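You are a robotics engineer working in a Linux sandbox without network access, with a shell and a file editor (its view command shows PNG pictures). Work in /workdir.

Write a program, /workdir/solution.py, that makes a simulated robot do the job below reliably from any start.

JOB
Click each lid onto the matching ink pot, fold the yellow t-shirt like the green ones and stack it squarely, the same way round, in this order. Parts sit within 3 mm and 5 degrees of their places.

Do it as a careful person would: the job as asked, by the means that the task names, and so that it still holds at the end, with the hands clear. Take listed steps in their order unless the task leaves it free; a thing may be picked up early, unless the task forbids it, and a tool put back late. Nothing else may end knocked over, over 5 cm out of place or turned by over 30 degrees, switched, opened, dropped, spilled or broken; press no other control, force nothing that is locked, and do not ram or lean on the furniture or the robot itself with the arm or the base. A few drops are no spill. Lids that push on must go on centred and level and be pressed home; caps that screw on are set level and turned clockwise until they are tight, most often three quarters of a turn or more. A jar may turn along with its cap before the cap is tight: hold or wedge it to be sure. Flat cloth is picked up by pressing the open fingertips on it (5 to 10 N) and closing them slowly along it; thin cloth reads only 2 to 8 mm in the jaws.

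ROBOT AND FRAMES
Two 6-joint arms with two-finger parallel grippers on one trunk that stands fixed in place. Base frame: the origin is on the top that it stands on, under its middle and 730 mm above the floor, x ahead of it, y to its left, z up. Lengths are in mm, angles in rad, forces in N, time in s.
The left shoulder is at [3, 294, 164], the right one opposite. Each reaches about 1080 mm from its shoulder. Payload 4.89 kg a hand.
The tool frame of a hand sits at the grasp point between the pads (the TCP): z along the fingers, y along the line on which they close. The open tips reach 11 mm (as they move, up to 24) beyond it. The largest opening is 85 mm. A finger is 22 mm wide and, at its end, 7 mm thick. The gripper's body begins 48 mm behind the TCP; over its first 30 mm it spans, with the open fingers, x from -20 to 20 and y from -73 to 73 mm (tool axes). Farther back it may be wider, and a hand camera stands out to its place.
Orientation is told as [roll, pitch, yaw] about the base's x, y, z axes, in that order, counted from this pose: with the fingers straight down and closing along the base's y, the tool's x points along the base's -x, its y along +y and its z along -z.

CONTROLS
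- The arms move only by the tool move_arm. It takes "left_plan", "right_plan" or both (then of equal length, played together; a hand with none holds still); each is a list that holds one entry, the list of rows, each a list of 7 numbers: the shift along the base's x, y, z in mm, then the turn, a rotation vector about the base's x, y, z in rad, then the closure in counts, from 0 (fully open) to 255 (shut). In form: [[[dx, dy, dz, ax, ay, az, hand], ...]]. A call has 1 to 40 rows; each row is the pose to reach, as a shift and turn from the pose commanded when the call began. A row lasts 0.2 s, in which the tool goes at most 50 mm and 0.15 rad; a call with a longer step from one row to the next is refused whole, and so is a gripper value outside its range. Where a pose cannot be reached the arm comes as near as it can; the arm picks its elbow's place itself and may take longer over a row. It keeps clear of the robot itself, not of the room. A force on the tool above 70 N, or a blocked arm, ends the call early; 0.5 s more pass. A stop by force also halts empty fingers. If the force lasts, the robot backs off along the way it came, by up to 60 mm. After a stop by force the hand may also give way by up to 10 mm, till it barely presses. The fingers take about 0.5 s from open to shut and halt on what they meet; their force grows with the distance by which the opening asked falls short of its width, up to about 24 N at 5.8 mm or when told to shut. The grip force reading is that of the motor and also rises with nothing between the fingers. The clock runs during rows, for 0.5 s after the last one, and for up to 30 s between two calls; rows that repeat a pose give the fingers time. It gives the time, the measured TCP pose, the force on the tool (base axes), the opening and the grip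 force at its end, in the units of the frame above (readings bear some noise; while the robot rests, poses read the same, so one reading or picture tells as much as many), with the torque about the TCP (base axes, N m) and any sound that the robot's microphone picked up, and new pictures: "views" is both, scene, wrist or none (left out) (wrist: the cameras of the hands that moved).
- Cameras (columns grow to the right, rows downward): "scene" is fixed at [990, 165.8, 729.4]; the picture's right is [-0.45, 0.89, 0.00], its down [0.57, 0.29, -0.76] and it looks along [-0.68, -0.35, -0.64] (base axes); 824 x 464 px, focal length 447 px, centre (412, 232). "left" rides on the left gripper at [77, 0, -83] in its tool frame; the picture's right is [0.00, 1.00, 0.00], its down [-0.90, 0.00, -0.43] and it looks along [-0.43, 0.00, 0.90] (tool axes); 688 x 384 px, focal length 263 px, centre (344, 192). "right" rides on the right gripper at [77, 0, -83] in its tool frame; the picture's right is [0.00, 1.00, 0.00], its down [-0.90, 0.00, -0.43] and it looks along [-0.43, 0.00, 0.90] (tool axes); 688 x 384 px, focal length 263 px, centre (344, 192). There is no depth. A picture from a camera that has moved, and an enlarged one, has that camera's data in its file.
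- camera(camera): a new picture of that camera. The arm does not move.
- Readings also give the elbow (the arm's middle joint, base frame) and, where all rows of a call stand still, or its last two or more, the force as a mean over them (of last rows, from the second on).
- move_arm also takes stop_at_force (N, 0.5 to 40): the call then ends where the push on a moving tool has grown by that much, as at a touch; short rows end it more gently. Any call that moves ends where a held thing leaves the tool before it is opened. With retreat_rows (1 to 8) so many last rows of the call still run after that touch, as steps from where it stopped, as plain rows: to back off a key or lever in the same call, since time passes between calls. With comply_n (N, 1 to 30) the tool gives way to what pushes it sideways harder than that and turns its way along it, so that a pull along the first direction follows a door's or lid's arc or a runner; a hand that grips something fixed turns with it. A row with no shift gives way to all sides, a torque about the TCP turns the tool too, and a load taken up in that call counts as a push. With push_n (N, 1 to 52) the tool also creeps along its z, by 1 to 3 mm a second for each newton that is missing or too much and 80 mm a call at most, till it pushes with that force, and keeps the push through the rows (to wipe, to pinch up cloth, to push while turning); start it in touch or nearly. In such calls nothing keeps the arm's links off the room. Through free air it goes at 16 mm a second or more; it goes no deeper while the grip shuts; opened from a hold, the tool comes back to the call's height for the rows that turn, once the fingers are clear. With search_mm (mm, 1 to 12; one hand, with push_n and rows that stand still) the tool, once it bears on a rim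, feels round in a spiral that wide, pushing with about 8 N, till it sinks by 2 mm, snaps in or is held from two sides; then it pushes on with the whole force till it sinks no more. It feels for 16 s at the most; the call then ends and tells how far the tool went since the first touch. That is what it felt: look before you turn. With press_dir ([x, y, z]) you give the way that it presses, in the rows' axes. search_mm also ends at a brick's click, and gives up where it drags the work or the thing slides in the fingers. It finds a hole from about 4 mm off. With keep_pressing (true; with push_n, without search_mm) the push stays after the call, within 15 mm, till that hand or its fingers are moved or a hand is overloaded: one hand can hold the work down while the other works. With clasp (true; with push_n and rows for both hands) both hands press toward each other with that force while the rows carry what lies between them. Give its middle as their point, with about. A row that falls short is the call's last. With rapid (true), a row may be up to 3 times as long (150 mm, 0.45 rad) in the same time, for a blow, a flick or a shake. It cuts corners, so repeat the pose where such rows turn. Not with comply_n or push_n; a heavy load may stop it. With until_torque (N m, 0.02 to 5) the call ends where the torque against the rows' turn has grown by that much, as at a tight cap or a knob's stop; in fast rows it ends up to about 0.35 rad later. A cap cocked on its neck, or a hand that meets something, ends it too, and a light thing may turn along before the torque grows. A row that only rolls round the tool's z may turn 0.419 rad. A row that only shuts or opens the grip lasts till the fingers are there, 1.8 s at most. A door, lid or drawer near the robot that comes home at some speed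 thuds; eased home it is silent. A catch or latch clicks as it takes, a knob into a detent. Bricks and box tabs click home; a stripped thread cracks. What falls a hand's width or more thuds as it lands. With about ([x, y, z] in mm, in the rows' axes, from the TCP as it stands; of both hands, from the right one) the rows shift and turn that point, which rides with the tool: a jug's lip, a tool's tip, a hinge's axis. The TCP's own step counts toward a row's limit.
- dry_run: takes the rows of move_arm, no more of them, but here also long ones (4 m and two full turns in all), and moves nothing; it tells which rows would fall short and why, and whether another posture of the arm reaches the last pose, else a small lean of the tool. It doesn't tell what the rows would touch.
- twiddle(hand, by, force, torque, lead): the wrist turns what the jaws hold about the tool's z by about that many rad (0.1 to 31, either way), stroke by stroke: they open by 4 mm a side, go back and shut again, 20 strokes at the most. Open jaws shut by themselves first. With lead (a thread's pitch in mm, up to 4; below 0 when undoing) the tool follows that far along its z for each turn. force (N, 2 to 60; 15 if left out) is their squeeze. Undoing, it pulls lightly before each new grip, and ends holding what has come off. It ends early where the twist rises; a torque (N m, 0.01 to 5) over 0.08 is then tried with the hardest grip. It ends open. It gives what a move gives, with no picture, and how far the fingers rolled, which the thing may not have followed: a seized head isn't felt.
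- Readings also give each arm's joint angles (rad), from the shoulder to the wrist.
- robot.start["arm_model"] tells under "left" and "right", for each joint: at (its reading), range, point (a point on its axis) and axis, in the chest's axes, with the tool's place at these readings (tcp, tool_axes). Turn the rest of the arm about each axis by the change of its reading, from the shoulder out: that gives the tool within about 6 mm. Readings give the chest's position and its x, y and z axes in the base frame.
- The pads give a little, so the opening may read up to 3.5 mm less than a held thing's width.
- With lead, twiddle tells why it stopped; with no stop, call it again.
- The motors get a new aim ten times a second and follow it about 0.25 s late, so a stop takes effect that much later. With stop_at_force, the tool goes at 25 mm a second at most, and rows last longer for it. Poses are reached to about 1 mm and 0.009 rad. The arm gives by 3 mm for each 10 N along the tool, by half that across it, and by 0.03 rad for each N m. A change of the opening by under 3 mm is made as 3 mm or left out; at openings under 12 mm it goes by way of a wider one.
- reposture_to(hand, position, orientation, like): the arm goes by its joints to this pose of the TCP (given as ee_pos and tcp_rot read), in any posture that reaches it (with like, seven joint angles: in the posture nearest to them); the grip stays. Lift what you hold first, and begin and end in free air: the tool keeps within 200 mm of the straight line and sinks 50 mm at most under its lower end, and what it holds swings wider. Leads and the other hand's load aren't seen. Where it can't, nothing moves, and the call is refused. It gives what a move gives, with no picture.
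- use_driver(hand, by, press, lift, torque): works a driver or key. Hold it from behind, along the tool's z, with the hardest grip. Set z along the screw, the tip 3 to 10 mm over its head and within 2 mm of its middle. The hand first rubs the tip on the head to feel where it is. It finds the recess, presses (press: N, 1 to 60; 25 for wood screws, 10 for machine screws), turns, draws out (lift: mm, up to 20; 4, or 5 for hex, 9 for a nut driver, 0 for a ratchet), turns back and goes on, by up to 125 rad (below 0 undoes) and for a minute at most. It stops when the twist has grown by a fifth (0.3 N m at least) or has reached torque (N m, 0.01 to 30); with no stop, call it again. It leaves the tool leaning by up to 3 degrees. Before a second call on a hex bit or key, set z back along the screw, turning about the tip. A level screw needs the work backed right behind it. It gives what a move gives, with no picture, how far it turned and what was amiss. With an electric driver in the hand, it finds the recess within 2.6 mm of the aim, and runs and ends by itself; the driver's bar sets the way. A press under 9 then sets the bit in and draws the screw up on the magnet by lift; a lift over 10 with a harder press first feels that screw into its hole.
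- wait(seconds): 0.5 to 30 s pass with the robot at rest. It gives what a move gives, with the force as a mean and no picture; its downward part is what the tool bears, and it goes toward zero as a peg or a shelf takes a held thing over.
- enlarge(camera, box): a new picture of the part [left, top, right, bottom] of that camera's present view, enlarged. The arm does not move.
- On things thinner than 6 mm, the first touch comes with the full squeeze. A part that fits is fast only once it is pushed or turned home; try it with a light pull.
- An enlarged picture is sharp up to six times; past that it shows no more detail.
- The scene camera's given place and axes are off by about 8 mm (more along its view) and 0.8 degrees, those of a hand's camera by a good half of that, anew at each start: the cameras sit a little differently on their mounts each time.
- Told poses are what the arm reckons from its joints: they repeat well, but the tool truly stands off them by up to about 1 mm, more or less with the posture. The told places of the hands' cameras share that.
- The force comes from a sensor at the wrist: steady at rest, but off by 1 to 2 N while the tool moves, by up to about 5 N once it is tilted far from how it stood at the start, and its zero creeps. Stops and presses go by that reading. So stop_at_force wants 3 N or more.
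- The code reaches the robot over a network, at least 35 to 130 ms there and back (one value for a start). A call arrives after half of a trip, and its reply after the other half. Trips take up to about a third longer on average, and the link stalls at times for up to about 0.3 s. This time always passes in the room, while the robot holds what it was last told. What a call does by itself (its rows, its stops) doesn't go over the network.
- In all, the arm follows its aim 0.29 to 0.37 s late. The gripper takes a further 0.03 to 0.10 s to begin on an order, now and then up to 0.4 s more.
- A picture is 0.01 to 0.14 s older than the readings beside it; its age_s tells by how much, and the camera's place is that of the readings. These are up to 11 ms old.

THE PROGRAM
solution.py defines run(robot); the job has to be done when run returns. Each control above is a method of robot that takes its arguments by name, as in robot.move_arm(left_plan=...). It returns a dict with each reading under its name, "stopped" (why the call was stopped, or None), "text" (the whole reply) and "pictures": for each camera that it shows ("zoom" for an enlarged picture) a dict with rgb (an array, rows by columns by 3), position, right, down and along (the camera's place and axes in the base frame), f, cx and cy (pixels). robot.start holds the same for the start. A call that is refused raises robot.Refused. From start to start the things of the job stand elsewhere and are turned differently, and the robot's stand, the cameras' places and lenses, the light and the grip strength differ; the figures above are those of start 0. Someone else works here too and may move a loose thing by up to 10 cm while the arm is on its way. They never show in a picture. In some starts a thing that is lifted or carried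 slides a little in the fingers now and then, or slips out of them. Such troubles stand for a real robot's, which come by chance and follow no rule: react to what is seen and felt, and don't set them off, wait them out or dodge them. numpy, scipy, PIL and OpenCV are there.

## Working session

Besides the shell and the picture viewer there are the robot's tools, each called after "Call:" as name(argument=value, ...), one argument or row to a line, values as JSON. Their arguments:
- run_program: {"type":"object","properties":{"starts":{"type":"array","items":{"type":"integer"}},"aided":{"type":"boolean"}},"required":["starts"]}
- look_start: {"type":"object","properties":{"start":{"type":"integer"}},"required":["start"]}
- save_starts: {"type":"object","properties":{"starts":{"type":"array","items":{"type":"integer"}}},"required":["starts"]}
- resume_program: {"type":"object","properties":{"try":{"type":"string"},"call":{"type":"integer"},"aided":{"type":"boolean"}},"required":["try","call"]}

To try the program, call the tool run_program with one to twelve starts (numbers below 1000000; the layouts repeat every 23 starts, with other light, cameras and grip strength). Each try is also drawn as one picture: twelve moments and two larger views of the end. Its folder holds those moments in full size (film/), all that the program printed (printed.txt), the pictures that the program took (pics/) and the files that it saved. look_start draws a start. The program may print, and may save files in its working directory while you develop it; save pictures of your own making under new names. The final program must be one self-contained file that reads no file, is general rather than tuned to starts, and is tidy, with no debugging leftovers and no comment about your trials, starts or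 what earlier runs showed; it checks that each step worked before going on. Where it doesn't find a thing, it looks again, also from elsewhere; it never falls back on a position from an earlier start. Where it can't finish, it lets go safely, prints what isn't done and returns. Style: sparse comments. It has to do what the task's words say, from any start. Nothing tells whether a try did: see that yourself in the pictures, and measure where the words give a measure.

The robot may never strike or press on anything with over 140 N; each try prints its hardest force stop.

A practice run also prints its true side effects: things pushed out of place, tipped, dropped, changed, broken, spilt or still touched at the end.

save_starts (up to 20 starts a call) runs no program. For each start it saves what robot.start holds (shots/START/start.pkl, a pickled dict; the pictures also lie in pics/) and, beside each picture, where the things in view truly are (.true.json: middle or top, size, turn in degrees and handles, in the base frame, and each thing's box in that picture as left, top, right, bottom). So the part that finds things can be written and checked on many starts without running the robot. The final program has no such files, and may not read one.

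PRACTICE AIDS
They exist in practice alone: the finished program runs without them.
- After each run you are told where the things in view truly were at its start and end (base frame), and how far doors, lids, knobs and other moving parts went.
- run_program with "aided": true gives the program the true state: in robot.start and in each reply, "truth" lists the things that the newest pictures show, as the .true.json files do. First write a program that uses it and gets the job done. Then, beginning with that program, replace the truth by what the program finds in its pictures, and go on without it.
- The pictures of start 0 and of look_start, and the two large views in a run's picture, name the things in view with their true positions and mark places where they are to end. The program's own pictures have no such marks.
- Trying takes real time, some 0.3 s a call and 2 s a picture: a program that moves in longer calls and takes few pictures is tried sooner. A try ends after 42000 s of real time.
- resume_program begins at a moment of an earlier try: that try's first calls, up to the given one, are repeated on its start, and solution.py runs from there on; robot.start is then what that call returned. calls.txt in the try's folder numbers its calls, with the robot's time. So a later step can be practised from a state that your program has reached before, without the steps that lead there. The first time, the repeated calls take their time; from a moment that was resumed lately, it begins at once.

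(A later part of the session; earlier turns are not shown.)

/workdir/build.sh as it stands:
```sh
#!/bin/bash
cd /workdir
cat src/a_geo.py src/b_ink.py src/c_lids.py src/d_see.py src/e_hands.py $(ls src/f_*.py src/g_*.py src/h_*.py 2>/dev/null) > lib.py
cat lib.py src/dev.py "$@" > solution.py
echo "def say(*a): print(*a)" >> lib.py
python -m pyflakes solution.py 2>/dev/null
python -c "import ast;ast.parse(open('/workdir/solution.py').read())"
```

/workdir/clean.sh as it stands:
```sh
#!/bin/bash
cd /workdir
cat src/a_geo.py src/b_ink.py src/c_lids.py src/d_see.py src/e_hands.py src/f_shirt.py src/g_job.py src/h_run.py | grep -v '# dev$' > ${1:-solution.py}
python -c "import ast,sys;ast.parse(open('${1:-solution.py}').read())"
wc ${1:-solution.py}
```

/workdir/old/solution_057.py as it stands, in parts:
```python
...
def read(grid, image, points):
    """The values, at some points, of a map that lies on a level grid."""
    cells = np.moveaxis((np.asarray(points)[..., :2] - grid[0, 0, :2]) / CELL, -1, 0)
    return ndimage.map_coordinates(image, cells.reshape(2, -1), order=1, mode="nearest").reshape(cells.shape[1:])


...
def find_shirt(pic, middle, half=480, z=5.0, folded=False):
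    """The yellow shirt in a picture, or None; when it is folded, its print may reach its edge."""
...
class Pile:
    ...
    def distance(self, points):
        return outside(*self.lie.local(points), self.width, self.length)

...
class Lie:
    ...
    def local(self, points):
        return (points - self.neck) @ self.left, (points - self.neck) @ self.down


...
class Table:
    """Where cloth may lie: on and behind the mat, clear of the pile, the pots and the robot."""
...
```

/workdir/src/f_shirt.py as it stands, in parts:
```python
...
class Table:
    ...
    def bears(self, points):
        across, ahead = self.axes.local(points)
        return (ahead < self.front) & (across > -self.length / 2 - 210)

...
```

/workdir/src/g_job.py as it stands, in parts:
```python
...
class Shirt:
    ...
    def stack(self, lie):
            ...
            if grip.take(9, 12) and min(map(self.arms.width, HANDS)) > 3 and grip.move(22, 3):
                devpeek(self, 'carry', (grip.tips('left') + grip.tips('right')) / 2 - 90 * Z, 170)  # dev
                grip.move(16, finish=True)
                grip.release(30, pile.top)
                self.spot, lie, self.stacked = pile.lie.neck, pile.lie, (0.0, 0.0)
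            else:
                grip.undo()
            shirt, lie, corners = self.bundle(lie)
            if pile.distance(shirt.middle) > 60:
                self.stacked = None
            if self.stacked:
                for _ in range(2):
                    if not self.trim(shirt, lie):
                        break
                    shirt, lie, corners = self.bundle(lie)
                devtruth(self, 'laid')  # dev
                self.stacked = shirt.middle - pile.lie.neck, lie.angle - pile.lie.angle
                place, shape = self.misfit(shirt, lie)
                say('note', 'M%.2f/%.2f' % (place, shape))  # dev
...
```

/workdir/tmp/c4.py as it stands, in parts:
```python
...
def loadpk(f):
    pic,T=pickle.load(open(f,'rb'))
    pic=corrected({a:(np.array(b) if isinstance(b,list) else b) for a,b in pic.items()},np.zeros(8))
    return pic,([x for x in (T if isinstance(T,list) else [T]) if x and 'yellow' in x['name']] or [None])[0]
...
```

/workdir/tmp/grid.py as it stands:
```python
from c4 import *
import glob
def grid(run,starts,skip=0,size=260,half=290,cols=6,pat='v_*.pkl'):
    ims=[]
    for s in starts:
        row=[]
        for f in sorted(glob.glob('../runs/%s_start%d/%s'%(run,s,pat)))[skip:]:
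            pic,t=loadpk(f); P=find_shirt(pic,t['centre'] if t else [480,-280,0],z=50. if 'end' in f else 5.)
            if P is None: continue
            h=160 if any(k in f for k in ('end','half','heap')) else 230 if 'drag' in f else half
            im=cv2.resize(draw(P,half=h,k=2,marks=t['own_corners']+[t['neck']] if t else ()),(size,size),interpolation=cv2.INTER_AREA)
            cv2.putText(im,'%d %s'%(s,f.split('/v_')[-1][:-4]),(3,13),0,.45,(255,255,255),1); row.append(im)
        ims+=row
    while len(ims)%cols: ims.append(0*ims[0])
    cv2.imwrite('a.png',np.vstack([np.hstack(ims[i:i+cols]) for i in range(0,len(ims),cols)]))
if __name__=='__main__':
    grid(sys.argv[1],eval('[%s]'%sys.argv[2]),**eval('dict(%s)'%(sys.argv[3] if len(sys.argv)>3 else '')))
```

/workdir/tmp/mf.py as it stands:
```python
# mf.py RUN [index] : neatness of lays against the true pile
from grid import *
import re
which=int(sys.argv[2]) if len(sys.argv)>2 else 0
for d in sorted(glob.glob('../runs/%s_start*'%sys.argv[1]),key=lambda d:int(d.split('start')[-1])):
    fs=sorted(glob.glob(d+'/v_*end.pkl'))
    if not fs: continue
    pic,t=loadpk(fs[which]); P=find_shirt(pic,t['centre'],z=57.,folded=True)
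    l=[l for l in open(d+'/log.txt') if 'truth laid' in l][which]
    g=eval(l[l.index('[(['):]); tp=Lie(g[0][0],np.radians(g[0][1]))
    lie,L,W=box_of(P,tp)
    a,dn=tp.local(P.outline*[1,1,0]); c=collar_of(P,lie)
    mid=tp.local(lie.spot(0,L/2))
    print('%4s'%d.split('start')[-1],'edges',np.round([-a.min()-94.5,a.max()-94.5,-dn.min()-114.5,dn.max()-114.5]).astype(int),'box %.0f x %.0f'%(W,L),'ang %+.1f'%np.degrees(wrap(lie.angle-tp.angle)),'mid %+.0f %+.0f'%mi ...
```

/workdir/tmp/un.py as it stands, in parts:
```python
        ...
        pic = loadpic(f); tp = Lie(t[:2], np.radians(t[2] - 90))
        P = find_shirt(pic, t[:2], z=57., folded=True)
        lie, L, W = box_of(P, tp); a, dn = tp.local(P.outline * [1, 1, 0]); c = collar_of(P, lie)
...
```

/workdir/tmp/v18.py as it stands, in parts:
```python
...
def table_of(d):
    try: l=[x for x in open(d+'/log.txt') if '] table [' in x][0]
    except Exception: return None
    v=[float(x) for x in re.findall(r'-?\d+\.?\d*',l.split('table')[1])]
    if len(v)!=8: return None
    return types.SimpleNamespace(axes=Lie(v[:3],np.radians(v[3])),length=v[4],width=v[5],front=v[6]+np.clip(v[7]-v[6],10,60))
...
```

```bash
cd /workdir && python - <<'E'
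p='src/g_job.py'; s=open(p).read()
s=s.replace('''            if pile.distance(shirt.middle) > 60:
                self.stacked = None
''','''            if self.stacked and pile.distance(shirt.middle) > 60:
                self.stacked = None
                return False
''')
open(p,'w').write(s)
E
./build.sh src/xdev.py && cd tmp && sed -i 's/find_shirt(pic, t\[:2\], z=57., folded=True)/find_shirt(pic, type("T", (), {"bears": staticmethod(lambda p: norm((p - tp.neck)[..., :2]) < 230)}), t[:2], z=57., folded=True)/' un.py && cat > v22.py <<'E'
from v18 import *
import importlib.util
sp=importlib.util.spec_from_file_location('o','../old/solution_057.py'); o=importlib.util.module_from_spec(sp); sp.loader.exec_module(o)
n=0; lo=[]
for d in sorted(glob.glob('../runs/05*_start*'))[int(sys.argv[1])::2]:
    T=table_of(d)
    if not T: continue
    T.bears=lambda p,T=T: Table.bears(T,p)
    for f in sorted(glob.glob(d+'/v_*.pkl'))[:16]:
        pic,t=loadpk(f)
        if not t: continue
        fo=any(k in f for k in ('end','home','half')); z=57 if t['centre'][2]>40 and fo else 15 if fo else 5
        A=o.find_shirt(pic,t['centre'],z=z,folded=fo); B=find_shirt(pic,T,t['centre'],z=z,folded=fo); n+=1
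        if A is None or B is None: print(f[8:],A is None,B is None); continue
        lo.append(T.axes.local(B.outline)[0].min()+T.length/2)
        e=np.abs(A.depths[A.mask^B.mask]).max(initial=0)
        if e>9: print(f[8:],int(e),4*(int(B.mask.sum())-int(A.mask.sum())),flush=True)
print(n,np.sort(lo)[:6])
E
grep -c 'self.mask' ../old/solution_057.py; sed -i 's/^n=0; lo=\[\]/n=0; lo=[]; o.Patch=Patch/' v22.py; export OMP_NUM_THREADS=1; time (timeout 560 python v22.py 0 > o1.txt 2>&1 & timeout 560 python v22.py 1 > o2.txt 2>&1; wait); cat o1.txt o2.txt
```

```text
0
055_start234/v_08spread.pkl 34 -24040
056_start255/v_05T.pkl 18 -1176
058_start217/v_05T.pkl 10 -1724
058_start217/v_06T.pkl 10 -1688
058_start217/v_10side.pkl 10 -1168
058_start217/v_16end.pkl 258 -34036
058_start217/v_17end.pkl 460 -26928
058_start217/v_18end.pkl 390 -33772
058_start217/v_20home.pkl True True
058_start217/v_21home.pkl 260 -30404
418 [-246.2  -225.72 -222.2  -220.1  -218.6  -218.3 ]
051_start189/v_05spread.pkl 11 -272
054_start217/v_05T.pkl 12 -1916
054_start217/v_06T.pkl 14 -2016
054_start217/v_21T.pkl 28 -2196
054_start225/v_05T.pkl 18 -1508
054_start225/v_06T.pkl 10 -984
056_start272/v_05T.pkl 11 -660
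058_start194/v_05T.pkl 21 -1928
058_start194/v_06T.pkl 24 -1804
058_start284/v_05T.pkl 18 -2308
058_start284/v_06T.pkl 14 -1380
407 [-224.8  -221.89 -221.2  -218.6  -217.4  -215.  ]
real	1m49.121s
user	3m18.837s
sys	0m4.290s
```

```bash
cd /workdir && sed -i 's/across > -self.length \/ 2 - 210/across > -self.length \/ 2 - 230/' src/f_shirt.py && ./build.sh src/xdev.py && cd tmp && cat en.py | head -30; python mf.py 058 -1 2>&1 | grep -v ^collar | tail -14
```

```text
# en.py RUN tag : last picture with this tag for every start, with the pile's outline
from mv import *
import glob,re
run,tag=sys.argv[1:3]; H=int(sys.argv[3]) if len(sys.argv)>3 else 250; which=int(sys.argv[4]) if len(sys.argv)>4 else -1
ims=[]
for d in sorted(glob.glob('../runs/%s_start*'%run),key=lambda d:int(d.split('start')[-1])):
    fs=sorted(glob.glob(d+'/v_*%s.pkl'%tag))
    if not fs: continue
    f=fs[which]; pic,t=pickle.load(open(f,'rb')); z=58 if tag in('end','home') else 10
    c=t[0]['centre'] if t else find_shirt(pic,pic['position'],z=z).middle
    half=160 if tag in('end','half','home') else 250
    im=plan(f,c[:2],half=half,z=z,cell=2*half/H)[:H,:H].copy()
    cv2.putText(im,'%s n%d z%d'%(d.split('start')[-1],len(fs),t[0]['top_z'] if t else 0),(3,13),0,.45,(255,255,255),1); ims.append(im)
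cols=1500//H; ims+=[0*ims[0]]*(-len(ims)%cols)
cv2.imwrite('a.png',np.vstack([np.hstack(ims[i:i+cols]) for i in range(0,len(ims),cols)]))
Traceback (most recent call last):
  File "/workdir/tmp/mf.py", line 8, in <module>
    pic,t=loadpk(fs[which]); P=find_shirt(pic,t['centre'],z=57.,folded=True)
                               ~~~~~~~~~~^^^^^^^^^^^^^^^^^^^^^^^^^^^^^^^^^^^
TypeError: find_shirt() missing 1 required positional argument: 'middle'
```

```bash
cd /workdir/tmp && sed -i "s/find_shirt(pic,t\['centre'\],z=57.,folded=True)/find_shirt(pic,__import__('v18').table_of(d),t['centre'],z=57.,folded=True)/" mf.py && sed -i 's/^    return types.SimpleNamespace(\(.*\))$/    T=types.SimpleNamespace(\1); T.bears=lambda p: Table.bears(T,p); return T/' v18.py && python mf.py 058 -1 2>&1 | grep -v ^collar | tail -14; python - <<'E'
import cv2,glob,numpy as np
ims=[]
for d in sorted(glob.glob('../runs/058_start*')):
    f=sorted(glob.glob(d+'/z_*end.png'))[-1]; im=cv2.imread(f); h,w=im.shape[:2]
    im=cv2.resize(im[:, w//2-int(h*.62):w//2+int(h*.62)],(375,302),interpolation=cv2.INTER_AREA)
    cv2.putText(im,d.split('start')[-1],(3,15),0,.55,(255,255,255),2); ims.append(im)
ims+=[0*ims[0]]*(-len(ims)%4)
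cv2.imwrite('a.png',np.vstack([np.hstack(ims[i:i+4]) for i in range(0,len(ims),4)]))
E
```

```text
 192 edges [6 4 0 1] box 188 x 228 ang -0.1 mid -1 -2 true -3 +8 out 6 collar -8 top 84.0
 194 edges [ -2 -12  -2   2] box 170 x 231 ang -0.8 mid -6 +1 true -4 +13 out 4 collar -4 top 84.0
 195 edges [13  9  4  3] box 188 x 232 ang +0.8 mid -2 -3 true -4 +8 out 12 collar -26 top 77.0
 196 edges [ 4  8  2 -4] box 197 x 226 ang +0.0 mid +2 -4 true +5 +6 out 3 collar 0 top 76.0
 217 edges [  0  -6 -86   8] box 129 x 210 ang +46.9 mid -24 +48 true +0 +19 out 13 collar False top 81.0
 283 edges [ 1  5 -2  3] box 182 x 228 ang -2.2 mid -3 -2 true -2 +9 out 10 collar 0 top 79.0
 284 edges [-2 -2  4 -2] box 180 x 225 ang -2.8 mid -1 -9 true -1 -2 out 3 collar 2 top 75.0
 288 edges [ 2 10  0 -2] box 188 x 219 ang -3.6 mid -1 -4 true -2 +4 out 7 collar 2 top 77.0
 289 edges [-1 12  2 -3] box 192 x 227 ang +0.2 mid +6 -4 true +4 +6 out 4 collar 8 top 78.0
```

View /workdir/tmp/a.png

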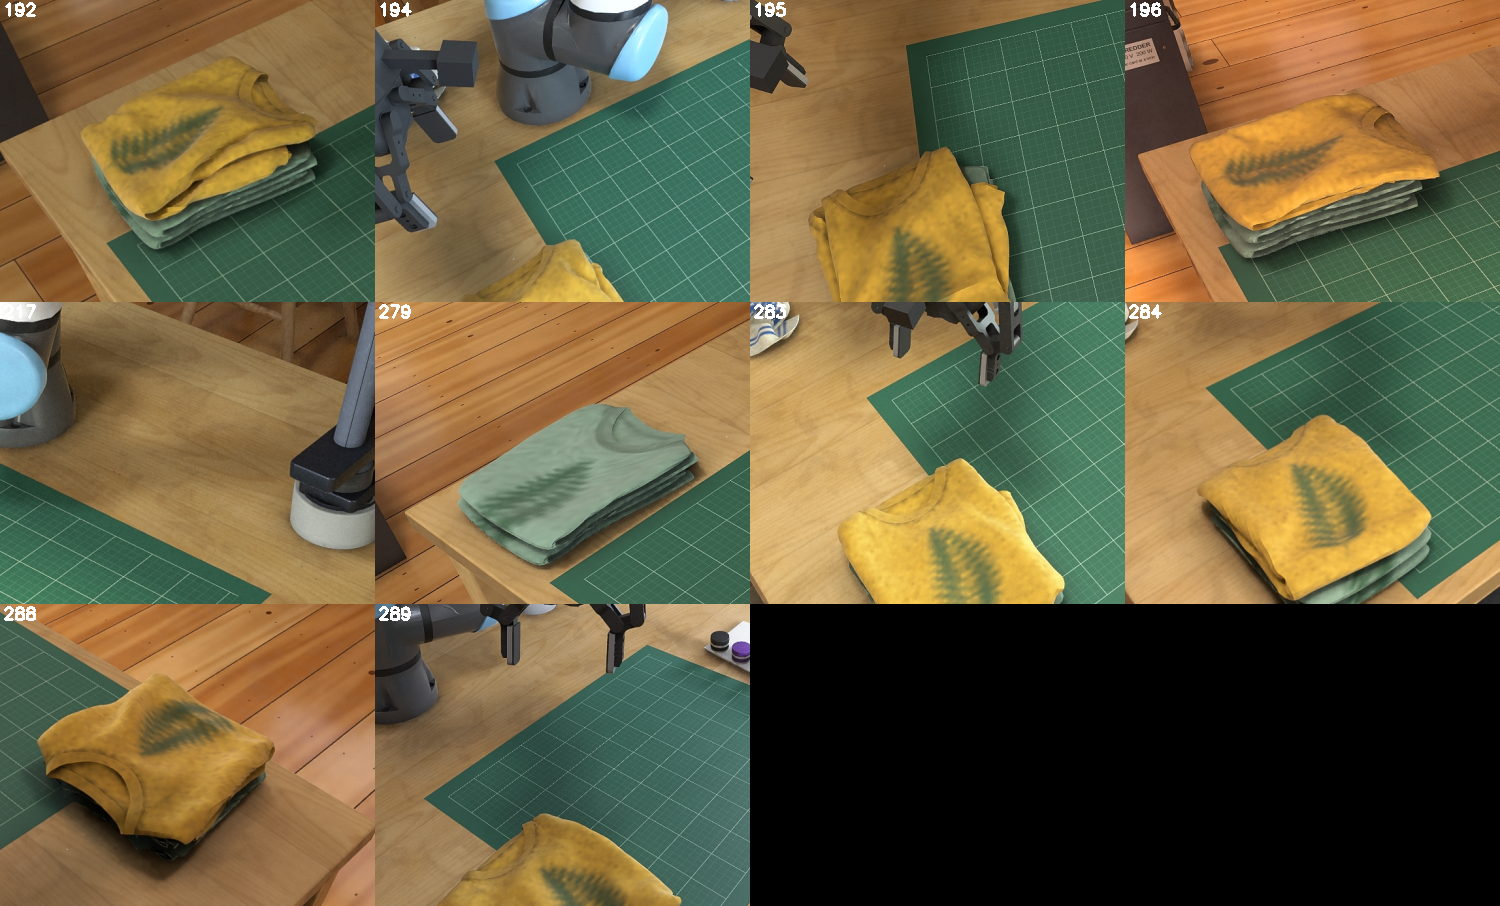

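```bash
cd /workdir && ./clean.sh && python tmp/lint.py solution.py; python tmp/sig.py solution.py; grep -n "say(\|dev\|truth\|open(" solution.py; diff old/solution_057.py solution.py; cat tmp/mock.py | head -30
```

```text
  2496  17084 128132 solution.py
unused globals ['LEANS', 'run']
unused attrs set() unused methods set()
long 0
order? 395 hand <- other | free_way(other, self.aim[other], (p[0], r[0]), self.angles(hand))
order? 2066 lie <- goal | self.draw_back(goal, goal, hem, min(260.0, HEM[1] + 90 - below.mean()), 100)
BAD 1234 read(grid) ["missing a required argument: 'image'"]
order? 2284 goal <- lie | self.draw_on(lie, lie, shirt, 40, apart=width - 36)
odd attrs [', x, x_scale=[1, 1, 1, 0.05, 0.05], max_nfev=25).x', 're.findall', 'rng.random', 'rng.uniform', 'robot.start', 'self.robot.camera', 'self.robot.dry_run', 'self.robot.enlarge', 'self.robot.move_arm', "ze), loss='soft_l1', x_scale='jac', max_nfev=30).x"]
1161c1161,1171
< def find_shirt(pic, middle, half=480, z=5.0, folded=False):
---
> def greenness(r, g, b):
>     return cv2.medianBlur(np.minimum(g - r, 3 * (g - b) + 0.3).astype(np.float32), 5)
> 
> 
> def warmth_of(r, g, b, seen):
>     """How warm the light is, by the colour of the mat."""
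>     green = cv2.GaussianBlur(greenness(r, g, b) * seen, None, 6)
>     return np.median((r - b)[green >= np.percentile(green, 95)]) + 0.24
> 
> 
> def find_shirt(pic, table, middle, half=480, z=5.0, folded=False):
1164c1174,1176
<     glare = np.minimum(0.56 + (rgb @ [0, 1, -0.78] - 116) / 70, 0.9)
---
>     eye, blue = pic["position"], np.clip(0.768 + 0.4 * warmth_of(r, g, b, seen), 0.78, 0.84)
>     on_table = table.bears(eye + (grid - eye) * eye[2] / (eye[2] - z))
>     glare = np.minimum(0.56 + (rgb @ [0, 1, -blue] - 116) / 70, 0.9) * on_table
1167,1168c1179,1180
<     yellow = np.where(rgb[..., 0] > 246, glare, np.maximum(plain, washed)) * seen
<     broad = cv2.GaussianBlur(np.clip(yellow, 0.25, 1), None, 9)
---
>     yellow = np.where((rgb[..., 0] > 246) & on_table, glare, np.maximum(plain, washed)) * seen
>     broad = cv2.GaussianBlur(np.clip(yellow * on_table, 0.25, 1), None, 9)
1170c1182
<     if broad[seed] < 0.56:
---
>     if broad[seed] < 0.53:
1188,1189c1200,1201
<     grid, rgb, (r, g, b), seen = from_above(pic, middle, half, 0.0)
<     green = cv2.medianBlur(np.minimum(g - r, 3 * (g - b) + 0.3).astype(np.float32), 5) * seen
---
>     grid, rgb, logs, seen = from_above(pic, middle, half, 0.0)
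>     green = greenness(*logs) * seen
1193c1205
<     return Patch(mask, grid, rgb, seen) if broad[seed] > 0.2 and mask.sum() * CELL ** 2 > 90000 else None
---
>     return Patch(mask, grid, rgb, seen) if broad[seed] > 0.11 and mask.sum() * CELL ** 2 > 90000 else None
1253,1255c1265,1269
<     own, lie = np.array([0.16, 0.0]), Lie(middle, 0.0)
<     searches = (((0.13, 0.19), 6, 260, np.arange(30) * np.pi / 30), (0.11, 3, 60, np.arange(60) * np.pi / 60),
<                 (0.11, 1, 6, np.arange(-5, 6) * 0.008))
---
>     warmth = warmth_of(r, g, b, seen)
>     own, lie = np.array([0.135 - 0.52 * warmth, 0.85 * warmth]), Lie(middle, 0.0)
>     searches = (((0.11, 0.14), 6, 260, np.arange(30) * np.pi / 30),
>                 ((0.08, 0.1), 3, 60, np.arange(60) * np.pi / 60),
>                 ((0.08, 0.1), 1, 6, np.arange(-5, 6) * 0.008))
1760c1774
<         end = lie.spot(4 + s * (half - INSET), 2 * FOLD + 10 - down + slide)
---
>         end = lie.spot(4 + s * (half - INSET), 2 * FOLD + 10 + 4 * s - down + slide)
1790a1805,1808
>     def bears(self, points):
>         across, ahead = self.axes.local(points)
>         return (ahead < self.front) & (across > -self.length / 2 - 230)
> 
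1910c1928
<             shirt = find_shirt(pic, self.spot, z=z, folded=folded)
---
>             shirt = find_shirt(pic, self.table, self.spot, z=z, folded=folded)
1912c1930
<                 seen = find_shirt(self.arms.picture("scene"), self.table.axes.neck, 650, 15.0)
---
>                 seen = find_shirt(self.arms.picture("scene"), self.table, self.table.axes.neck, 650, 15.0)
1930a1949,1950
>                 if self.table.pile and lie.down @ self.table.pile.lie.down < 0.6:
>                     fit -= 0.12
1959c1979
<         seen = find_shirt(scene, table.axes.neck, 650, 30.0)
---
>         seen = find_shirt(scene, table, table.axes.neck, 650, 30.0)
2205c2225
<                  self.plan(half_ways(lie, corners, slide, scoop), opening=46, inward=0.3, strict=1.5))
---
>                  self.plan(half_ways(lie, corners, slide, scoop), opening=46, inward=0.3, strict=1.5, stiff=3.0))
2257c2277
<             lie, length, width = box_of(shirt, lie)
---
>             lie, _, width = box_of(shirt, lie)
2260c2280
<             if length < 380 or abs(width - 2 * HALF) > 35:
---
>             if min(corners[1][1], corners[-1][1]) < 370 or abs(width - 2 * HALF) > 35:
2418a2439,2441
>             if self.stacked and pile.distance(shirt.middle) > 60:
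>                 self.stacked = None
>                 return False
import sys; sys.path.insert(0,'/workdir')
import pickle, copy, numpy as np
import lib
from lib import *
class Mock:
    class Refused(Exception): pass
    def __init__(s, n):
        s.start = pickle.load(open('/workdir/shots/%d/start.pkl' % n, 'rb')); s.now = {k: v for k, v in s.start.items() if k != 'pictures'}
        s.now['text'] = ''; s.now['stopped'] = None; s.calls = 0; s.minroom = 999
    def move_arm(s, left_plan=None, right_plan=None, **o):
        s.now = dict(s.now); s.calls += 1
        for h, plan in (('left', left_plan), ('right', right_plan)):
            if not plan: continue
            rows = np.array(plan[0]); rows = rows[:max(1, int(0.72 * len(rows)))] if 'stop_at_force' in o else rows; s.now['stopped'] = 'force' if 'stop_at_force' in o else None; p0 = np.array(s.now[h + '_ee_pos']); r0 = tool(*s.now[h + '_tcp_rot'][::-1])
            full = np.vstack([np.zeros(7), rows]); R = turn(full[:, 3:6])
            assert norm(np.diff(full[:, :3], axis=0)).max() < 50.01 * (3 if o.get('rapid') else 1), 'step'
            assert norm(rotvec(R[1:] @ R[:-1].transpose(0, 2, 1))).max() < 0.1501 * (3 if o.get('rapid') else 1), 'spin'
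            p = p0 + rows[-1, :3]; r = turn(rows[-1, 3:6]) @ r0
            if 'push_n' in o: p = p - [0, 0, 7]
            q = joints(h, p, r)
            assert np.isfinite(q).all(), 'reach'
            s.now[h + '_ee_pos'] = p; s.now[h + '_tcp_rot'] = Rotation.from_matrix(r @ DOWN).as_euler('xyz')
            s.now[h + '_joint angles'] = np.insert(q, 2, 0); s.now[h + '_grip_width'] = max(4.0, 85 * (1 - rows[-1, 6] / 255))
            n = len(rows)
        s.now['time_s'] += 0.2 * n + 0.6
        return s.now
    def lens(s, h):
        p, r = np.array(s.now[h + '_ee_pos']), tool(*s.now[h + '_tcp_rot'][::-1])
        return {"position": p + r @ CAM_AT, "right": r[:, 1], "along": r @ [-np.sin(CAM_TILT), 0, np.cos(CAM_TILT)],
                "down": r @ [-np.cos(CAM_TILT), 0, -np.sin(CAM_TILT)], "f": 263.0, "cx": 344.0, "cy": 192.0, "rgb": np.zeros((384, 688, 3), np.uint8)}
```

```bash
cd /workdir && cp solution.py old/solution_059.py && df -h /workdir | tail -1
```

```text
/dev/vda        252G   11G   71G  14% /
```

Call:
run_program(
  starts=[276,290,291,292,293,294,295,296,297,298,299,300],
)

```text
start 276: the program ran to its end; ended at 721 s after 244 calls; force stops 0; side effects: none; picture: runs/059_start276/film.png
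truly, at the start (base frame, mm): ink pot strip middle [421.0, 100.0, 21.0], turned 91.0 degrees; green pot lid middle [356.0, 183.0, 11.0], turned 91.0 degrees; blue pot lid middle [542.0, 163.0, 11.0], turned 146.0 degrees; red pot lid middle [255.0, 172.0, 9.0], turned 127.0 degrees; purple pot lid middle [482.0, 186.0, 11.0], turned 91.0 degrees; black pot lid middle [419.0, 184.0, 11.0], turned 91.0 degrees; yellow t-shirt middle [176.0, -604.0, 33.0], its own corners (two of the hem, then the upper outer ends) [[132.0, -580.0, 1.0], [196.0, -594.0, 1.0], [263.0, -602.0, 1.0], [106.0, -630.0, 1.0]], the middle of its top edge [219.0, -609.0, 40.0], 18% lying open; folded green t-shirt middle [463.0, -613.0, 31.0], turned 87.0 degrees; inking mat middle [420.0, 142.0, 3.0], turned 91.0 degrees; folded green t-shirt middle [464.0, -613.0, 10.0], turned 84.0 degrees
truly, at the end (base frame, mm): ink pot strip middle [424.0, 102.0, 21.0], turned 91.0 degrees; green pot lid middle [528.0, 104.0, 33.0], turned 93.0 degrees; blue pot lid middle [476.0, 103.0, 33.0], turned 117.0 degrees; red pot lid middle [424.0, 102.0, 33.0], turned 114.0 degrees; purple pot lid middle [372.0, 100.0, 33.0], turned 93.0 degrees; black pot lid middle [320.0, 99.0, 33.0], turned 93.0 degrees; yellow t-shirt middle [471.0, -603.0, 56.0], its own corners (two of the hem, then the upper outer ends) [[372.0, -656.0, 45.0], [414.0, -516.0, 47.0], [431.0, -614.0, 54.0], [443.0, -579.0, 57.0]], the middle of its top edge [350.0, -581.0, 41.0], 30% lying open; folded green t-shirt middle [465.0, -603.0, 31.0], turned 88.0 degrees; folded green t-shirt middle [466.0, -603.0, 10.0], turned 86.0 degrees
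Done.

start 290: the program ran to its end; ended at 636 s after 223 calls; force stops 0; side effects: none; picture: runs/059_start290/film.png
truly, at the start (base frame, mm): ink pot strip middle [669.0, 67.0, 19.0], turned 75.0 degrees; green pot lid middle [563.0, 225.0, 11.0], turned 81.0 degrees; blue pot lid middle [638.0, 158.0, 11.0], turned 83.0 degrees; red pot lid middle [459.0, 219.0, 9.0], turned 145.0 degrees; purple pot lid middle [687.0, 205.0, 11.0], turned 81.0 degrees; black pot lid middle [625.0, 215.0, 11.0], turned 81.0 degrees; yellow t-shirt middle [358.0, -644.0, 33.0], its own corners (two of the hem, then the upper outer ends) [[312.0, -626.0, 1.0], [377.0, -632.0, 1.0], [444.0, -631.0, 1.0], [292.0, -679.0, 1.0]], the middle of its top edge [402.0, -643.0, 40.0], 18% lying open; folded green t-shirt middle [666.0, -616.0, 31.0], turned 98.0 degrees; folded green t-shirt middle [666.0, -624.0, 10.0], turned 95.0 degrees; inking mat middle [618.0, 173.0, 3.0], turned 81.0 degrees
truly, at the end (base frame, mm): ink pot strip middle [672.0, 68.0, 19.0], turned 74.0 degrees; green pot lid middle [772.0, 39.0, 30.0], turned 82.0 degrees; blue pot lid middle [722.0, 53.0, 30.0], turned 98.0 degrees; red pot lid middle [672.0, 67.0, 31.0], turned 144.0 degrees; purple pot lid middle [622.0, 81.0, 32.0], turned 81.0 degrees; black pot lid middle [572.0, 95.0, 32.0], turned 84.0 degrees; yellow t-shirt middle [650.0, -612.0, 55.0], its own corners (two of the hem, then the upper outer ends) [[567.0, -674.0, 48.0], [565.0, -533.0, 43.0], [596.0, -657.0, 56.0], [627.0, -593.0, 53.0]], the middle of its top edge [537.0, -614.0, 41.0], 27% lying open; folded green t-shirt middle [655.0, -613.0, 31.0], turned 97.0 degrees; folded green t-shirt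 middle [652.0, -619.0, 10.0], turned 95.0 degrees
Done.

start 291: the program ran to its end; ended at 667 s after 271 calls; force stops 0; side effects: none; picture: runs/059_start291/film.png
truly, at the start (base frame, mm): ink pot strip middle [112.0, 166.0, 21.0], turned 147.0 degrees; green pot lid middle [27.0, 272.0, 11.0], turned 141.0 degrees; blue pot lid middle [205.0, 402.0, 11.0], turned 142.0 degrees; red pot lid middle [-32.0, 202.0, 9.0], turned 62.0 degrees; purple pot lid middle [212.0, 312.0, 11.0], turned 51.0 degrees; black pot lid middle [96.0, 303.0, 11.0], turned 131.0 degrees; yellow t-shirt middle [479.0, -420.0, 33.0], its own corners (two of the hem, then the upper outer ends) [[442.0, -453.0, 1.0], [477.0, -398.0, 1.0], [507.0, -338.0, 1.0], [480.0, -495.0, 1.0]], the middle of its top edge [498.0, -381.0, 39.0], 18% lying open; folded green t-shirt middle [684.0, -250.0, 31.0], turned 136.0 degrees; folded green t-shirt middle [687.0, -251.0, 10.0], turned 133.0 degrees
truly, at the end (base frame, mm): ink pot strip middle [118.0, 160.0, 21.0], turned 143.0 degrees; green pot lid middle [181.0, 242.0, 35.0], turned -78.0 degrees; blue pot lid middle [150.0, 200.0, 34.0], turned 68.0 degrees; red pot lid middle [119.0, 158.0, 33.0], turned 69.0 degrees; purple pot lid middle [88.0, 117.0, 31.0], turned -178.0 degrees; black pot lid middle [57.0, 75.0, 30.0], turned -98.0 degrees; yellow t-shirt middle [680.0, -238.0, 53.0], its own corners (two of the hem, then the upper outer ends) [[651.0, -360.0, 49.0], [581.0, -253.0, 51.0], [652.0, -278.0, 59.0], [635.0, -242.0, 47.0]], the middle of its top edge [599.0, -313.0, 43.0], 29% lying open; folded green t-shirt middle [678.0, -241.0, 31.0], turned 136.0 degrees; folded green t-shirt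 middle [680.0, -240.0, 10.0], turned 134.0 degrees
Done.

start 292: the program ran to its end; ended at 578 s after 232 calls; force stops 0; side effects: none; picture: runs/059_start292/film.png
truly, at the start (base frame, mm): ink pot strip middle [143.0, 140.0, 21.0], turned -44.0 degrees; green pot lid middle [111.0, 244.0, 11.0], turned 133.0 degrees; blue pot lid middle [283.0, 392.0, 9.0], turned -90.0 degrees; red pot lid middle [53.0, 160.0, 9.0], turned -131.0 degrees; purple pot lid middle [209.0, 375.0, 11.0], turned -48.0 degrees; black pot lid middle [296.0, 305.0, 11.0], turned 112.0 degrees; yellow t-shirt middle [550.0, -485.0, 33.0], its own corners (two of the hem, then the upper outer ends) [[514.0, -519.0, 1.0], [547.0, -463.0, 1.0], [575.0, -402.0, 1.0], [553.0, -560.0, 1.0]], the middle of its top edge [568.0, -446.0, 40.0], 18% lying open; folded green t-shirt middle [744.0, -221.0, 31.0], turned 142.0 degrees; folded green t-shirt middle [750.0, -226.0, 10.0], turned 139.0 degrees
truly, at the end (base frame, mm): ink pot strip middle [144.0, 140.0, 21.0], turned -46.0 degrees; green pot lid middle [69.0, 68.0, 33.0], turned -30.0 degrees; blue pot lid middle [106.0, 104.0, 33.0], turned -108.0 degrees; red pot lid middle [144.0, 140.0, 33.0], turned -131.0 degrees; purple pot lid middle [181.0, 177.0, 33.0], turned -5.0 degrees; black pot lid middle [218.0, 213.0, 33.0], turned 156.0 degrees; yellow t-shirt middle [752.0, -218.0, 54.0], its own corners (two of the hem, then the upper outer ends) [[732.0, -321.0, 48.0], [652.0, -243.0, 50.0], [718.0, -257.0, 50.0], [691.0, -217.0, 50.0]], the middle of its top edge [694.0, -319.0, 43.0], 29% lying open; folded green t-shirt middle [744.0, -220.0, 31.0], turned 142.0 degrees; folded green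 t-shirt middle [750.0, -226.0, 10.0], turned 139.0 degrees
Done.

start 293: the program ran to its end; ended at 743 s after 267 calls; force stops 0; side effects: none; picture: runs/059_start293/film.png
truly, at the start (base frame, mm): ink pot strip middle [608.0, 71.0, 21.0], turned 74.0 degrees; green pot lid middle [576.0, 208.0, 10.0], turned 67.0 degrees; blue pot lid middle [753.0, 117.0, 11.0], turned 74.0 degrees; red pot lid middle [515.0, 224.0, 10.0], turned 174.0 degrees; purple pot lid middle [692.0, 134.0, 11.0], turned 74.0 degrees; black pot lid middle [641.0, 187.0, 10.0], turned -6.0 degrees; yellow t-shirt middle [347.0, -614.0, 33.0], its own corners (two of the hem, then the upper outer ends) [[298.0, -603.0, 1.0], [363.0, -599.0, 1.0], [430.0, -588.0, 1.0], [287.0, -659.0, 1.0]], the middle of its top edge [389.0, -606.0, 40.0], 18% lying open; inking mat middle [620.0, 112.0, 3.0], turned 74.0 degrees; folded green t-shirt middle [663.0, -640.0, 31.0], turned 89.0 degrees; folded green t-shirt middle [664.0, -641.0, 10.0], turned 86.0 degrees
truly, at the end (base frame, mm): ink pot strip middle [612.0, 75.0, 21.0], turned 73.0 degrees; green pot lid middle [712.0, 44.0, 33.0], turned -30.0 degrees; blue pot lid middle [662.0, 59.0, 33.0], turned 63.0 degrees; red pot lid middle [612.0, 75.0, 33.0], turned -93.0 degrees; purple pot lid middle [563.0, 90.0, 33.0], turned 72.0 degrees; black pot lid middle [513.0, 105.0, 33.0], turned 85.0 degrees; yellow t-shirt middle [661.0, -630.0, 55.0], its own corners (two of the hem, then the upper outer ends) [[580.0, -680.0, 48.0], [602.0, -569.0, 53.0], [630.0, -651.0, 62.0], [592.0, -602.0, 46.0]], the middle of its top edge [539.0, -634.0, 43.0], 30% lying open
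Done.

start 294: the program ran to its end; ended at 646 s after 233 calls; force stops 0; side effects: none; picture: runs/059_start294/film.png
truly, at the start (base frame, mm): ink pot strip middle [674.0, 120.0, 21.0], turned 71.0 degrees; green pot lid middle [582.0, 232.0, 11.0], turned 86.0 degrees; blue pot lid middle [771.0, 234.0, 11.0], turned -158.0 degrees; red pot lid middle [506.0, 231.0, 11.0], turned 54.0 degrees; purple pot lid middle [708.0, 224.0, 11.0], turned 86.0 degrees; black pot lid middle [645.0, 228.0, 11.0], turned 86.0 degrees; yellow t-shirt middle [342.0, -646.0, 33.0], its own corners (two of the hem, then the upper outer ends) [[299.0, -622.0, 1.0], [362.0, -636.0, 1.0], [429.0, -644.0, 1.0], [272.0, -672.0, 1.0]], the middle of its top edge [385.0, -651.0, 40.0], 18% lying open; inking mat middle [642.0, 186.0, 3.0], turned 86.0 degrees; folded green t-shirt middle [670.0, -632.0, 31.0], turned 90.0 degrees
truly, at the end (base frame, mm): ink pot strip middle [678.0, 122.0, 21.0], turned 71.0 degrees; green pot lid middle [777.0, 88.0, 33.0], turned 83.0 degrees; blue pot lid middle [727.0, 105.0, 33.0], turned -163.0 degrees; red pot lid middle [678.0, 122.0, 33.0], turned 50.0 degrees; purple pot lid middle [629.0, 138.0, 33.0], turned 82.0 degrees; black pot lid middle [580.0, 155.0, 33.0], turned 83.0 degrees; yellow t-shirt middle [667.0, -631.0, 56.0], its own corners (two of the hem, then the upper outer ends) [[573.0, -684.0, 51.0], [595.0, -567.0, 44.0], [642.0, -660.0, 53.0], [625.0, -583.0, 57.0]], the middle of its top edge [550.0, -638.0, 43.0], 29% lying open; folded green t-shirt middle [661.0, -625.0, 31.0], turned 94.0 degrees; folded green t-shirt middle [656.0, -631.0, 10.0], turned 95.0 degrees
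Done.

start 295: the program ran to its end; ended at 627 s after 242 calls; force stops 0; side effects: none; picture: runs/059_start295/film.png
truly, at the start (base frame, mm): ink pot strip middle [393.0, 76.0, 21.0], turned -80.0 degrees; green pot lid middle [488.0, 225.0, 9.0], turned -116.0 degrees; blue pot lid middle [672.0, 122.0, 10.0], turned 66.0 degrees; red pot lid middle [352.0, 210.0, 9.0], turned 179.0 degrees; purple pot lid middle [607.0, 94.0, 11.0], turned 56.0 degrees; black pot lid middle [667.0, 209.0, 9.0], turned -73.0 degrees; yellow t-shirt middle [273.0, -591.0, 33.0], its own corners (two of the hem, then the upper outer ends) [[229.0, -567.0, 1.0], [293.0, -581.0, 1.0], [360.0, -588.0, 1.0], [203.0, -618.0, 1.0]], the middle of its top edge [316.0, -595.0, 39.0], 18% lying open; folded green t-shirt middle [559.0, -629.0, 31.0], turned 95.0 degrees; folded green t-shirt middle [559.0, -635.0, 10.0], turned 92.0 degrees; inking mat middle [510.0, 139.0, 3.0], turned 87.0 degrees
truly, at the end (base frame, mm): ink pot strip middle [398.0, 73.0, 21.0], turned -82.0 degrees; green pot lid middle [295.0, 59.0, 33.0], turned 179.0 degrees; blue pot lid middle [347.0, 66.0, 33.0], turned 75.0 degrees; red pot lid middle [398.0, 73.0, 33.0], turned -158.0 degrees; purple pot lid middle [450.0, 80.0, 33.0], turned 35.0 degrees; black pot lid middle [501.0, 87.0, 33.0], turned -111.0 degrees; yellow t-shirt middle [567.0, -616.0, 54.0], its own corners (two of the hem, then the upper outer ends) [[467.0, -675.0, 50.0], [480.0, -574.0, 49.0], [534.0, -634.0, 52.0], [538.0, -574.0, 53.0]], the middle of its top edge [454.0, -638.0, 43.0], 28% lying open; folded green t-shirt middle [561.0, -617.0, 31.0], turned 96.0 degrees; folded green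 t-shirt middle [559.0, -623.0, 10.0], turned 95.0 degrees
Done.

start 296: the program ran to its end; ended at 638 s after 216 calls; force stops 0; side effects: none; picture: runs/059_start296/film.png
truly, at the start (base frame, mm): ink pot strip middle [368.0, 100.0, 21.0], turned -78.0 degrees; green pot lid middle [415.0, 198.0, 11.0], turned 77.0 degrees; blue pot lid middle [532.0, 72.0, 11.0], turned -92.0 degrees; red pot lid middle [354.0, 212.0, 11.0], turned 77.0 degrees; purple pot lid middle [538.0, 169.0, 11.0], turned 77.0 degrees; black pot lid middle [592.0, 151.0, 11.0], turned -76.0 degrees; yellow t-shirt middle [197.0, -632.0, 33.0], its own corners (two of the hem, then the upper outer ends) [[157.0, -602.0, 1.0], [218.0, -625.0, 1.0], [283.0, -642.0, 1.0], [124.0, -648.0, 1.0]], the middle of its top edge [239.0, -642.0, 40.0], 19% lying open; folded green t-shirt middle [513.0, -621.0, 31.0], turned 87.0 degrees; inking mat middle [467.0, 143.0, 3.0], turned 77.0 degrees; folded green t-shirt middle [515.0, -621.0, 10.0], turned 85.0 degrees
truly, at the end (base frame, mm): ink pot strip middle [369.0, 99.0, 21.0], turned -84.0 degrees; green pot lid middle [266.0, 88.0, 33.0], turned 71.0 degrees; blue pot lid middle [317.0, 93.0, 33.0], turned -102.0 degrees; red pot lid middle [369.0, 99.0, 33.0], turned 66.0 degrees; purple pot lid middle [421.0, 104.0, 33.0], turned 66.0 degrees; black pot lid middle [473.0, 109.0, 33.0], turned -86.0 degrees; yellow t-shirt middle [530.0, -610.0, 55.0], its own corners (two of the hem, then the upper outer ends) [[461.0, -700.0, 43.0], [450.0, -556.0, 47.0], [482.0, -651.0, 60.0], [484.0, -582.0, 55.0]], the middle of its top edge [407.0, -586.0, 39.0], 30% lying open; folded green t-shirt middle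 [525.0, -611.0, 31.0], turned 89.0 degrees; folded green t-shirt middle [526.0, -611.0, 10.0], turned 87.0 degrees
Done.

start 297: the program ran to its end; ended at 684 s after 252 calls; force stops 0; side effects: none; picture: runs/059_start297/film.png
truly, at the start (base frame, mm): ink pot strip middle [577.0, 72.0, 21.0], turned -107.0 degrees; green pot lid middle [454.0, 165.0, 10.0], turned 73.0 degrees; blue pot lid middle [766.0, 206.0, 11.0], turned 75.0 degrees; red pot lid middle [493.0, 220.0, 11.0], turned 93.0 degrees; purple pot lid middle [681.0, 169.0, 11.0], turned -56.0 degrees; black pot lid middle [614.0, 186.0, 11.0], turned 91.0 degrees; yellow t-shirt middle [360.0, -625.0, 33.0], its own corners (two of the hem, then the upper outer ends) [[310.0, -618.0, 1.0], [375.0, -609.0, 1.0], [440.0, -592.0, 1.0], [304.0, -675.0, 1.0]], the middle of its top edge [402.0, -614.0, 40.0], 19% lying open; inking mat middle [614.0, 144.0, 3.0], turned 91.0 degrees; folded green t-shirt middle [670.0, -615.0, 31.0], turned 88.0 degrees; folded green t-shirt middle [672.0, -616.0, 10.0], turned 86.0 degrees
truly, at the end (base frame, mm): ink pot strip middle [579.0, 62.0, 20.0], turned -101.0 degrees; green pot lid middle [477.0, 80.0, 35.0], turned 56.0 degrees; blue pot lid middle [528.0, 70.0, 34.0], turned 26.0 degrees; red pot lid middle [579.0, 60.0, 33.0], turned -11.0 degrees; purple pot lid middle [630.0, 51.0, 31.0], turned -57.0 degrees; black pot lid middle [681.0, 41.0, 30.0], turned 87.0 degrees; yellow t-shirt middle [667.0, -616.0, 55.0], its own corners (two of the hem, then the upper outer ends) [[576.0, -660.0, 45.0], [630.0, -526.0, 52.0], [633.0, -601.0, 49.0], [588.0, -642.0, 47.0]], the middle of its top edge [548.0,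 -604.0, 31.0], 29% lying open; folded green t-shirt middle [667.0, -614.0, 31.0], turned 85.0 degrees; folded green t-shirt middle [660.0, -606.0, 10.0], turned 85.0 degrees
Done.

start 298: the program ran to its end; ended at 729 s after 266 calls; force stops 0; side effects: none; picture: runs/059_start298/film.png
truly, at the start (base frame, mm): ink pot strip middle [675.0, 71.0, 21.0], turned 94.0 degrees; green pot lid middle [470.0, 73.0, 10.0], turned -93.0 degrees; blue pot lid middle [753.0, 210.0, 10.0], turned 44.0 degrees; red pot lid middle [537.0, 198.0, 11.0], turned -166.0 degrees; purple pot lid middle [680.0, 164.0, 11.0], turned -64.0 degrees; black pot lid middle [487.0, 135.0, 11.0], turned 73.0 degrees; yellow t-shirt middle [357.0, -609.0, 33.0], its own corners (two of the hem, then the upper outer ends) [[319.0, -577.0, 1.0], [378.0, -603.0, 1.0], [442.0, -623.0, 1.0], [283.0, -621.0, 1.0]], the middle of its top edge [398.0, -621.0, 40.0], 19% lying open; inking mat middle [623.0, 132.0, 3.0], turned 89.0 degrees; folded green t-shirt middle [671.0, -604.0, 31.0], turned 95.0 degrees; folded green t-shirt middle [670.0, -610.0, 10.0], turned 92.0 degrees
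truly, at the end (base frame, mm): ink pot strip middle [678.0, 71.0, 21.0], turned 94.0 degrees; green pot lid middle [782.0, 77.0, 33.0], turned -101.0 degrees; blue pot lid middle [730.0, 74.0, 33.0], turned -40.0 degrees; red pot lid middle [678.0, 71.0, 33.0], turned -161.0 degrees; purple pot lid middle [626.0, 67.0, 33.0], turned -57.0 degrees; black pot lid middle [574.0, 64.0, 33.0], turned 78.0 degrees; yellow t-shirt middle [669.0, -599.0, 56.0], its own corners (two of the hem, then the upper outer ends) [[576.0, -661.0, 48.0], [612.0, -538.0, 50.0], [638.0, -640.0, 57.0], [637.0, -583.0, 57.0]], the middle of its top edge [545.0, -607.0, 42.0], 28% lying open; folded green t-shirt middle [661.0, -601.0, 31.0], turned 92.0 degrees; folded green t-shirt middle [656.0, -604.0, 10.0], turned 91.0 degrees
Done.

start 299: the program ran to its end; ended at 780 s after 255 calls; force stops 0; side effects: none; picture: runs/059_start299/film.png
truly, at the start (base frame, mm): ink pot strip middle [421.0, 100.0, 21.0], turned 91.0 degrees; green pot lid middle [356.0, 183.0, 11.0], turned 91.0 degrees; blue pot lid middle [542.0, 163.0, 11.0], turned 146.0 degrees; red pot lid middle [255.0, 172.0, 9.0], turned 127.0 degrees; purple pot lid middle [482.0, 186.0, 11.0], turned 91.0 degrees; black pot lid middle [419.0, 184.0, 11.0], turned 91.0 degrees; yellow t-shirt middle [176.0, -604.0, 33.0], its own corners (two of the hem, then the upper outer ends) [[132.0, -580.0, 1.0], [196.0, -594.0, 1.0], [263.0, -602.0, 1.0], [106.0, -630.0, 1.0]], the middle of its top edge [219.0, -609.0, 40.0], 18% lying open; folded green t-shirt middle [463.0, -613.0, 31.0], turned 87.0 degrees; inking mat middle [420.0, 142.0, 3.0], turned 91.0 degrees; folded green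 t-shirt middle [464.0, -613.0, 10.0], turned 84.0 degrees
truly, at the end (base frame, mm): ink pot strip middle [424.0, 102.0, 21.0], turned 91.0 degrees; green pot lid middle [528.0, 104.0, 33.0], turned 93.0 degrees; blue pot lid middle [476.0, 103.0, 33.0], turned 117.0 degrees; red pot lid middle [424.0, 102.0, 33.0], turned 130.0 degrees; purple pot lid middle [372.0, 101.0, 33.0], turned 93.0 degrees; black pot lid middle [320.0, 100.0, 33.0], turned 93.0 degrees; yellow t-shirt middle [487.0, -602.0, 55.0], its own corners (two of the hem, then the upper outer ends) [[420.0, -664.0, 45.0], [408.0, -570.0, 50.0], [455.0, -631.0, 52.0], [454.0, -606.0, 52.0]], the middle of its top edge [361.0, -599.0, 38.0], 31% lying open; folded green t-shirt middle [480.0, -603.0, 31.0], turned 91.0 degrees; folded green t-shirt middle [481.0, -604.0, 10.0], turned 89.0 degrees
Done.

start 300: the program ran to its end; ended at 746 s after 262 calls; force stops 0; side effects: none; picture: runs/059_start300/film.png
truly, at the start (base frame, mm): ink pot strip middle [530.0, 91.0, 21.0], turned 93.0 degrees; green pot lid middle [462.0, 211.0, 10.0], turned -52.0 degrees; blue pot lid middle [652.0, 180.0, 11.0], turned 93.0 degrees; red pot lid middle [373.0, 165.0, 11.0], turned -83.0 degrees; purple pot lid middle [589.0, 178.0, 11.0], turned 93.0 degrees; black pot lid middle [531.0, 165.0, 11.0], turned 26.0 degrees; yellow t-shirt middle [280.0, -581.0, 33.0], its own corners (two of the hem, then the upper outer ends) [[230.0, -579.0, 1.0], [294.0, -563.0, 1.0], [357.0, -540.0, 1.0], [229.0, -636.0, 1.0]], the middle of its top edge [321.0, -566.0, 40.0], 19% lying open; folded green t-shirt middle [564.0, -623.0, 31.0], turned 83.0 degrees; inking mat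 middle [528.0, 133.0, 3.0], turned 93.0 degrees; folded green t-shirt middle [566.0, -620.0, 10.0], turned 81.0 degrees
truly, at the end (base frame, mm): ink pot strip middle [532.0, 95.0, 21.0], turned 94.0 degrees; green pot lid middle [636.0, 102.0, 33.0], turned -138.0 degrees; blue pot lid middle [584.0, 99.0, 33.0], turned 97.0 degrees; red pot lid middle [532.0, 95.0, 33.0], turned -78.0 degrees; purple pot lid middle [480.0, 92.0, 33.0], turned 97.0 degrees; black pot lid middle [429.0, 88.0, 33.0], turned 29.0 degrees; yellow t-shirt middle [564.0, -618.0, 55.0], its own corners (two of the hem, then the upper outer ends) [[479.0, -625.0, 46.0], [501.0, -555.0, 49.0], [543.0, -647.0, 63.0], [523.0, -625.0, 51.0]], the middle of its top edge [443.0, -603.0, 37.0], 27% lying open; folded green t-shirt middle [561.0, -616.0, 31.0], turned 81.0 degrees; folded green t-shirt middle [556.0, -609.0, 10.0], turned 81.0 degrees
Done.
```

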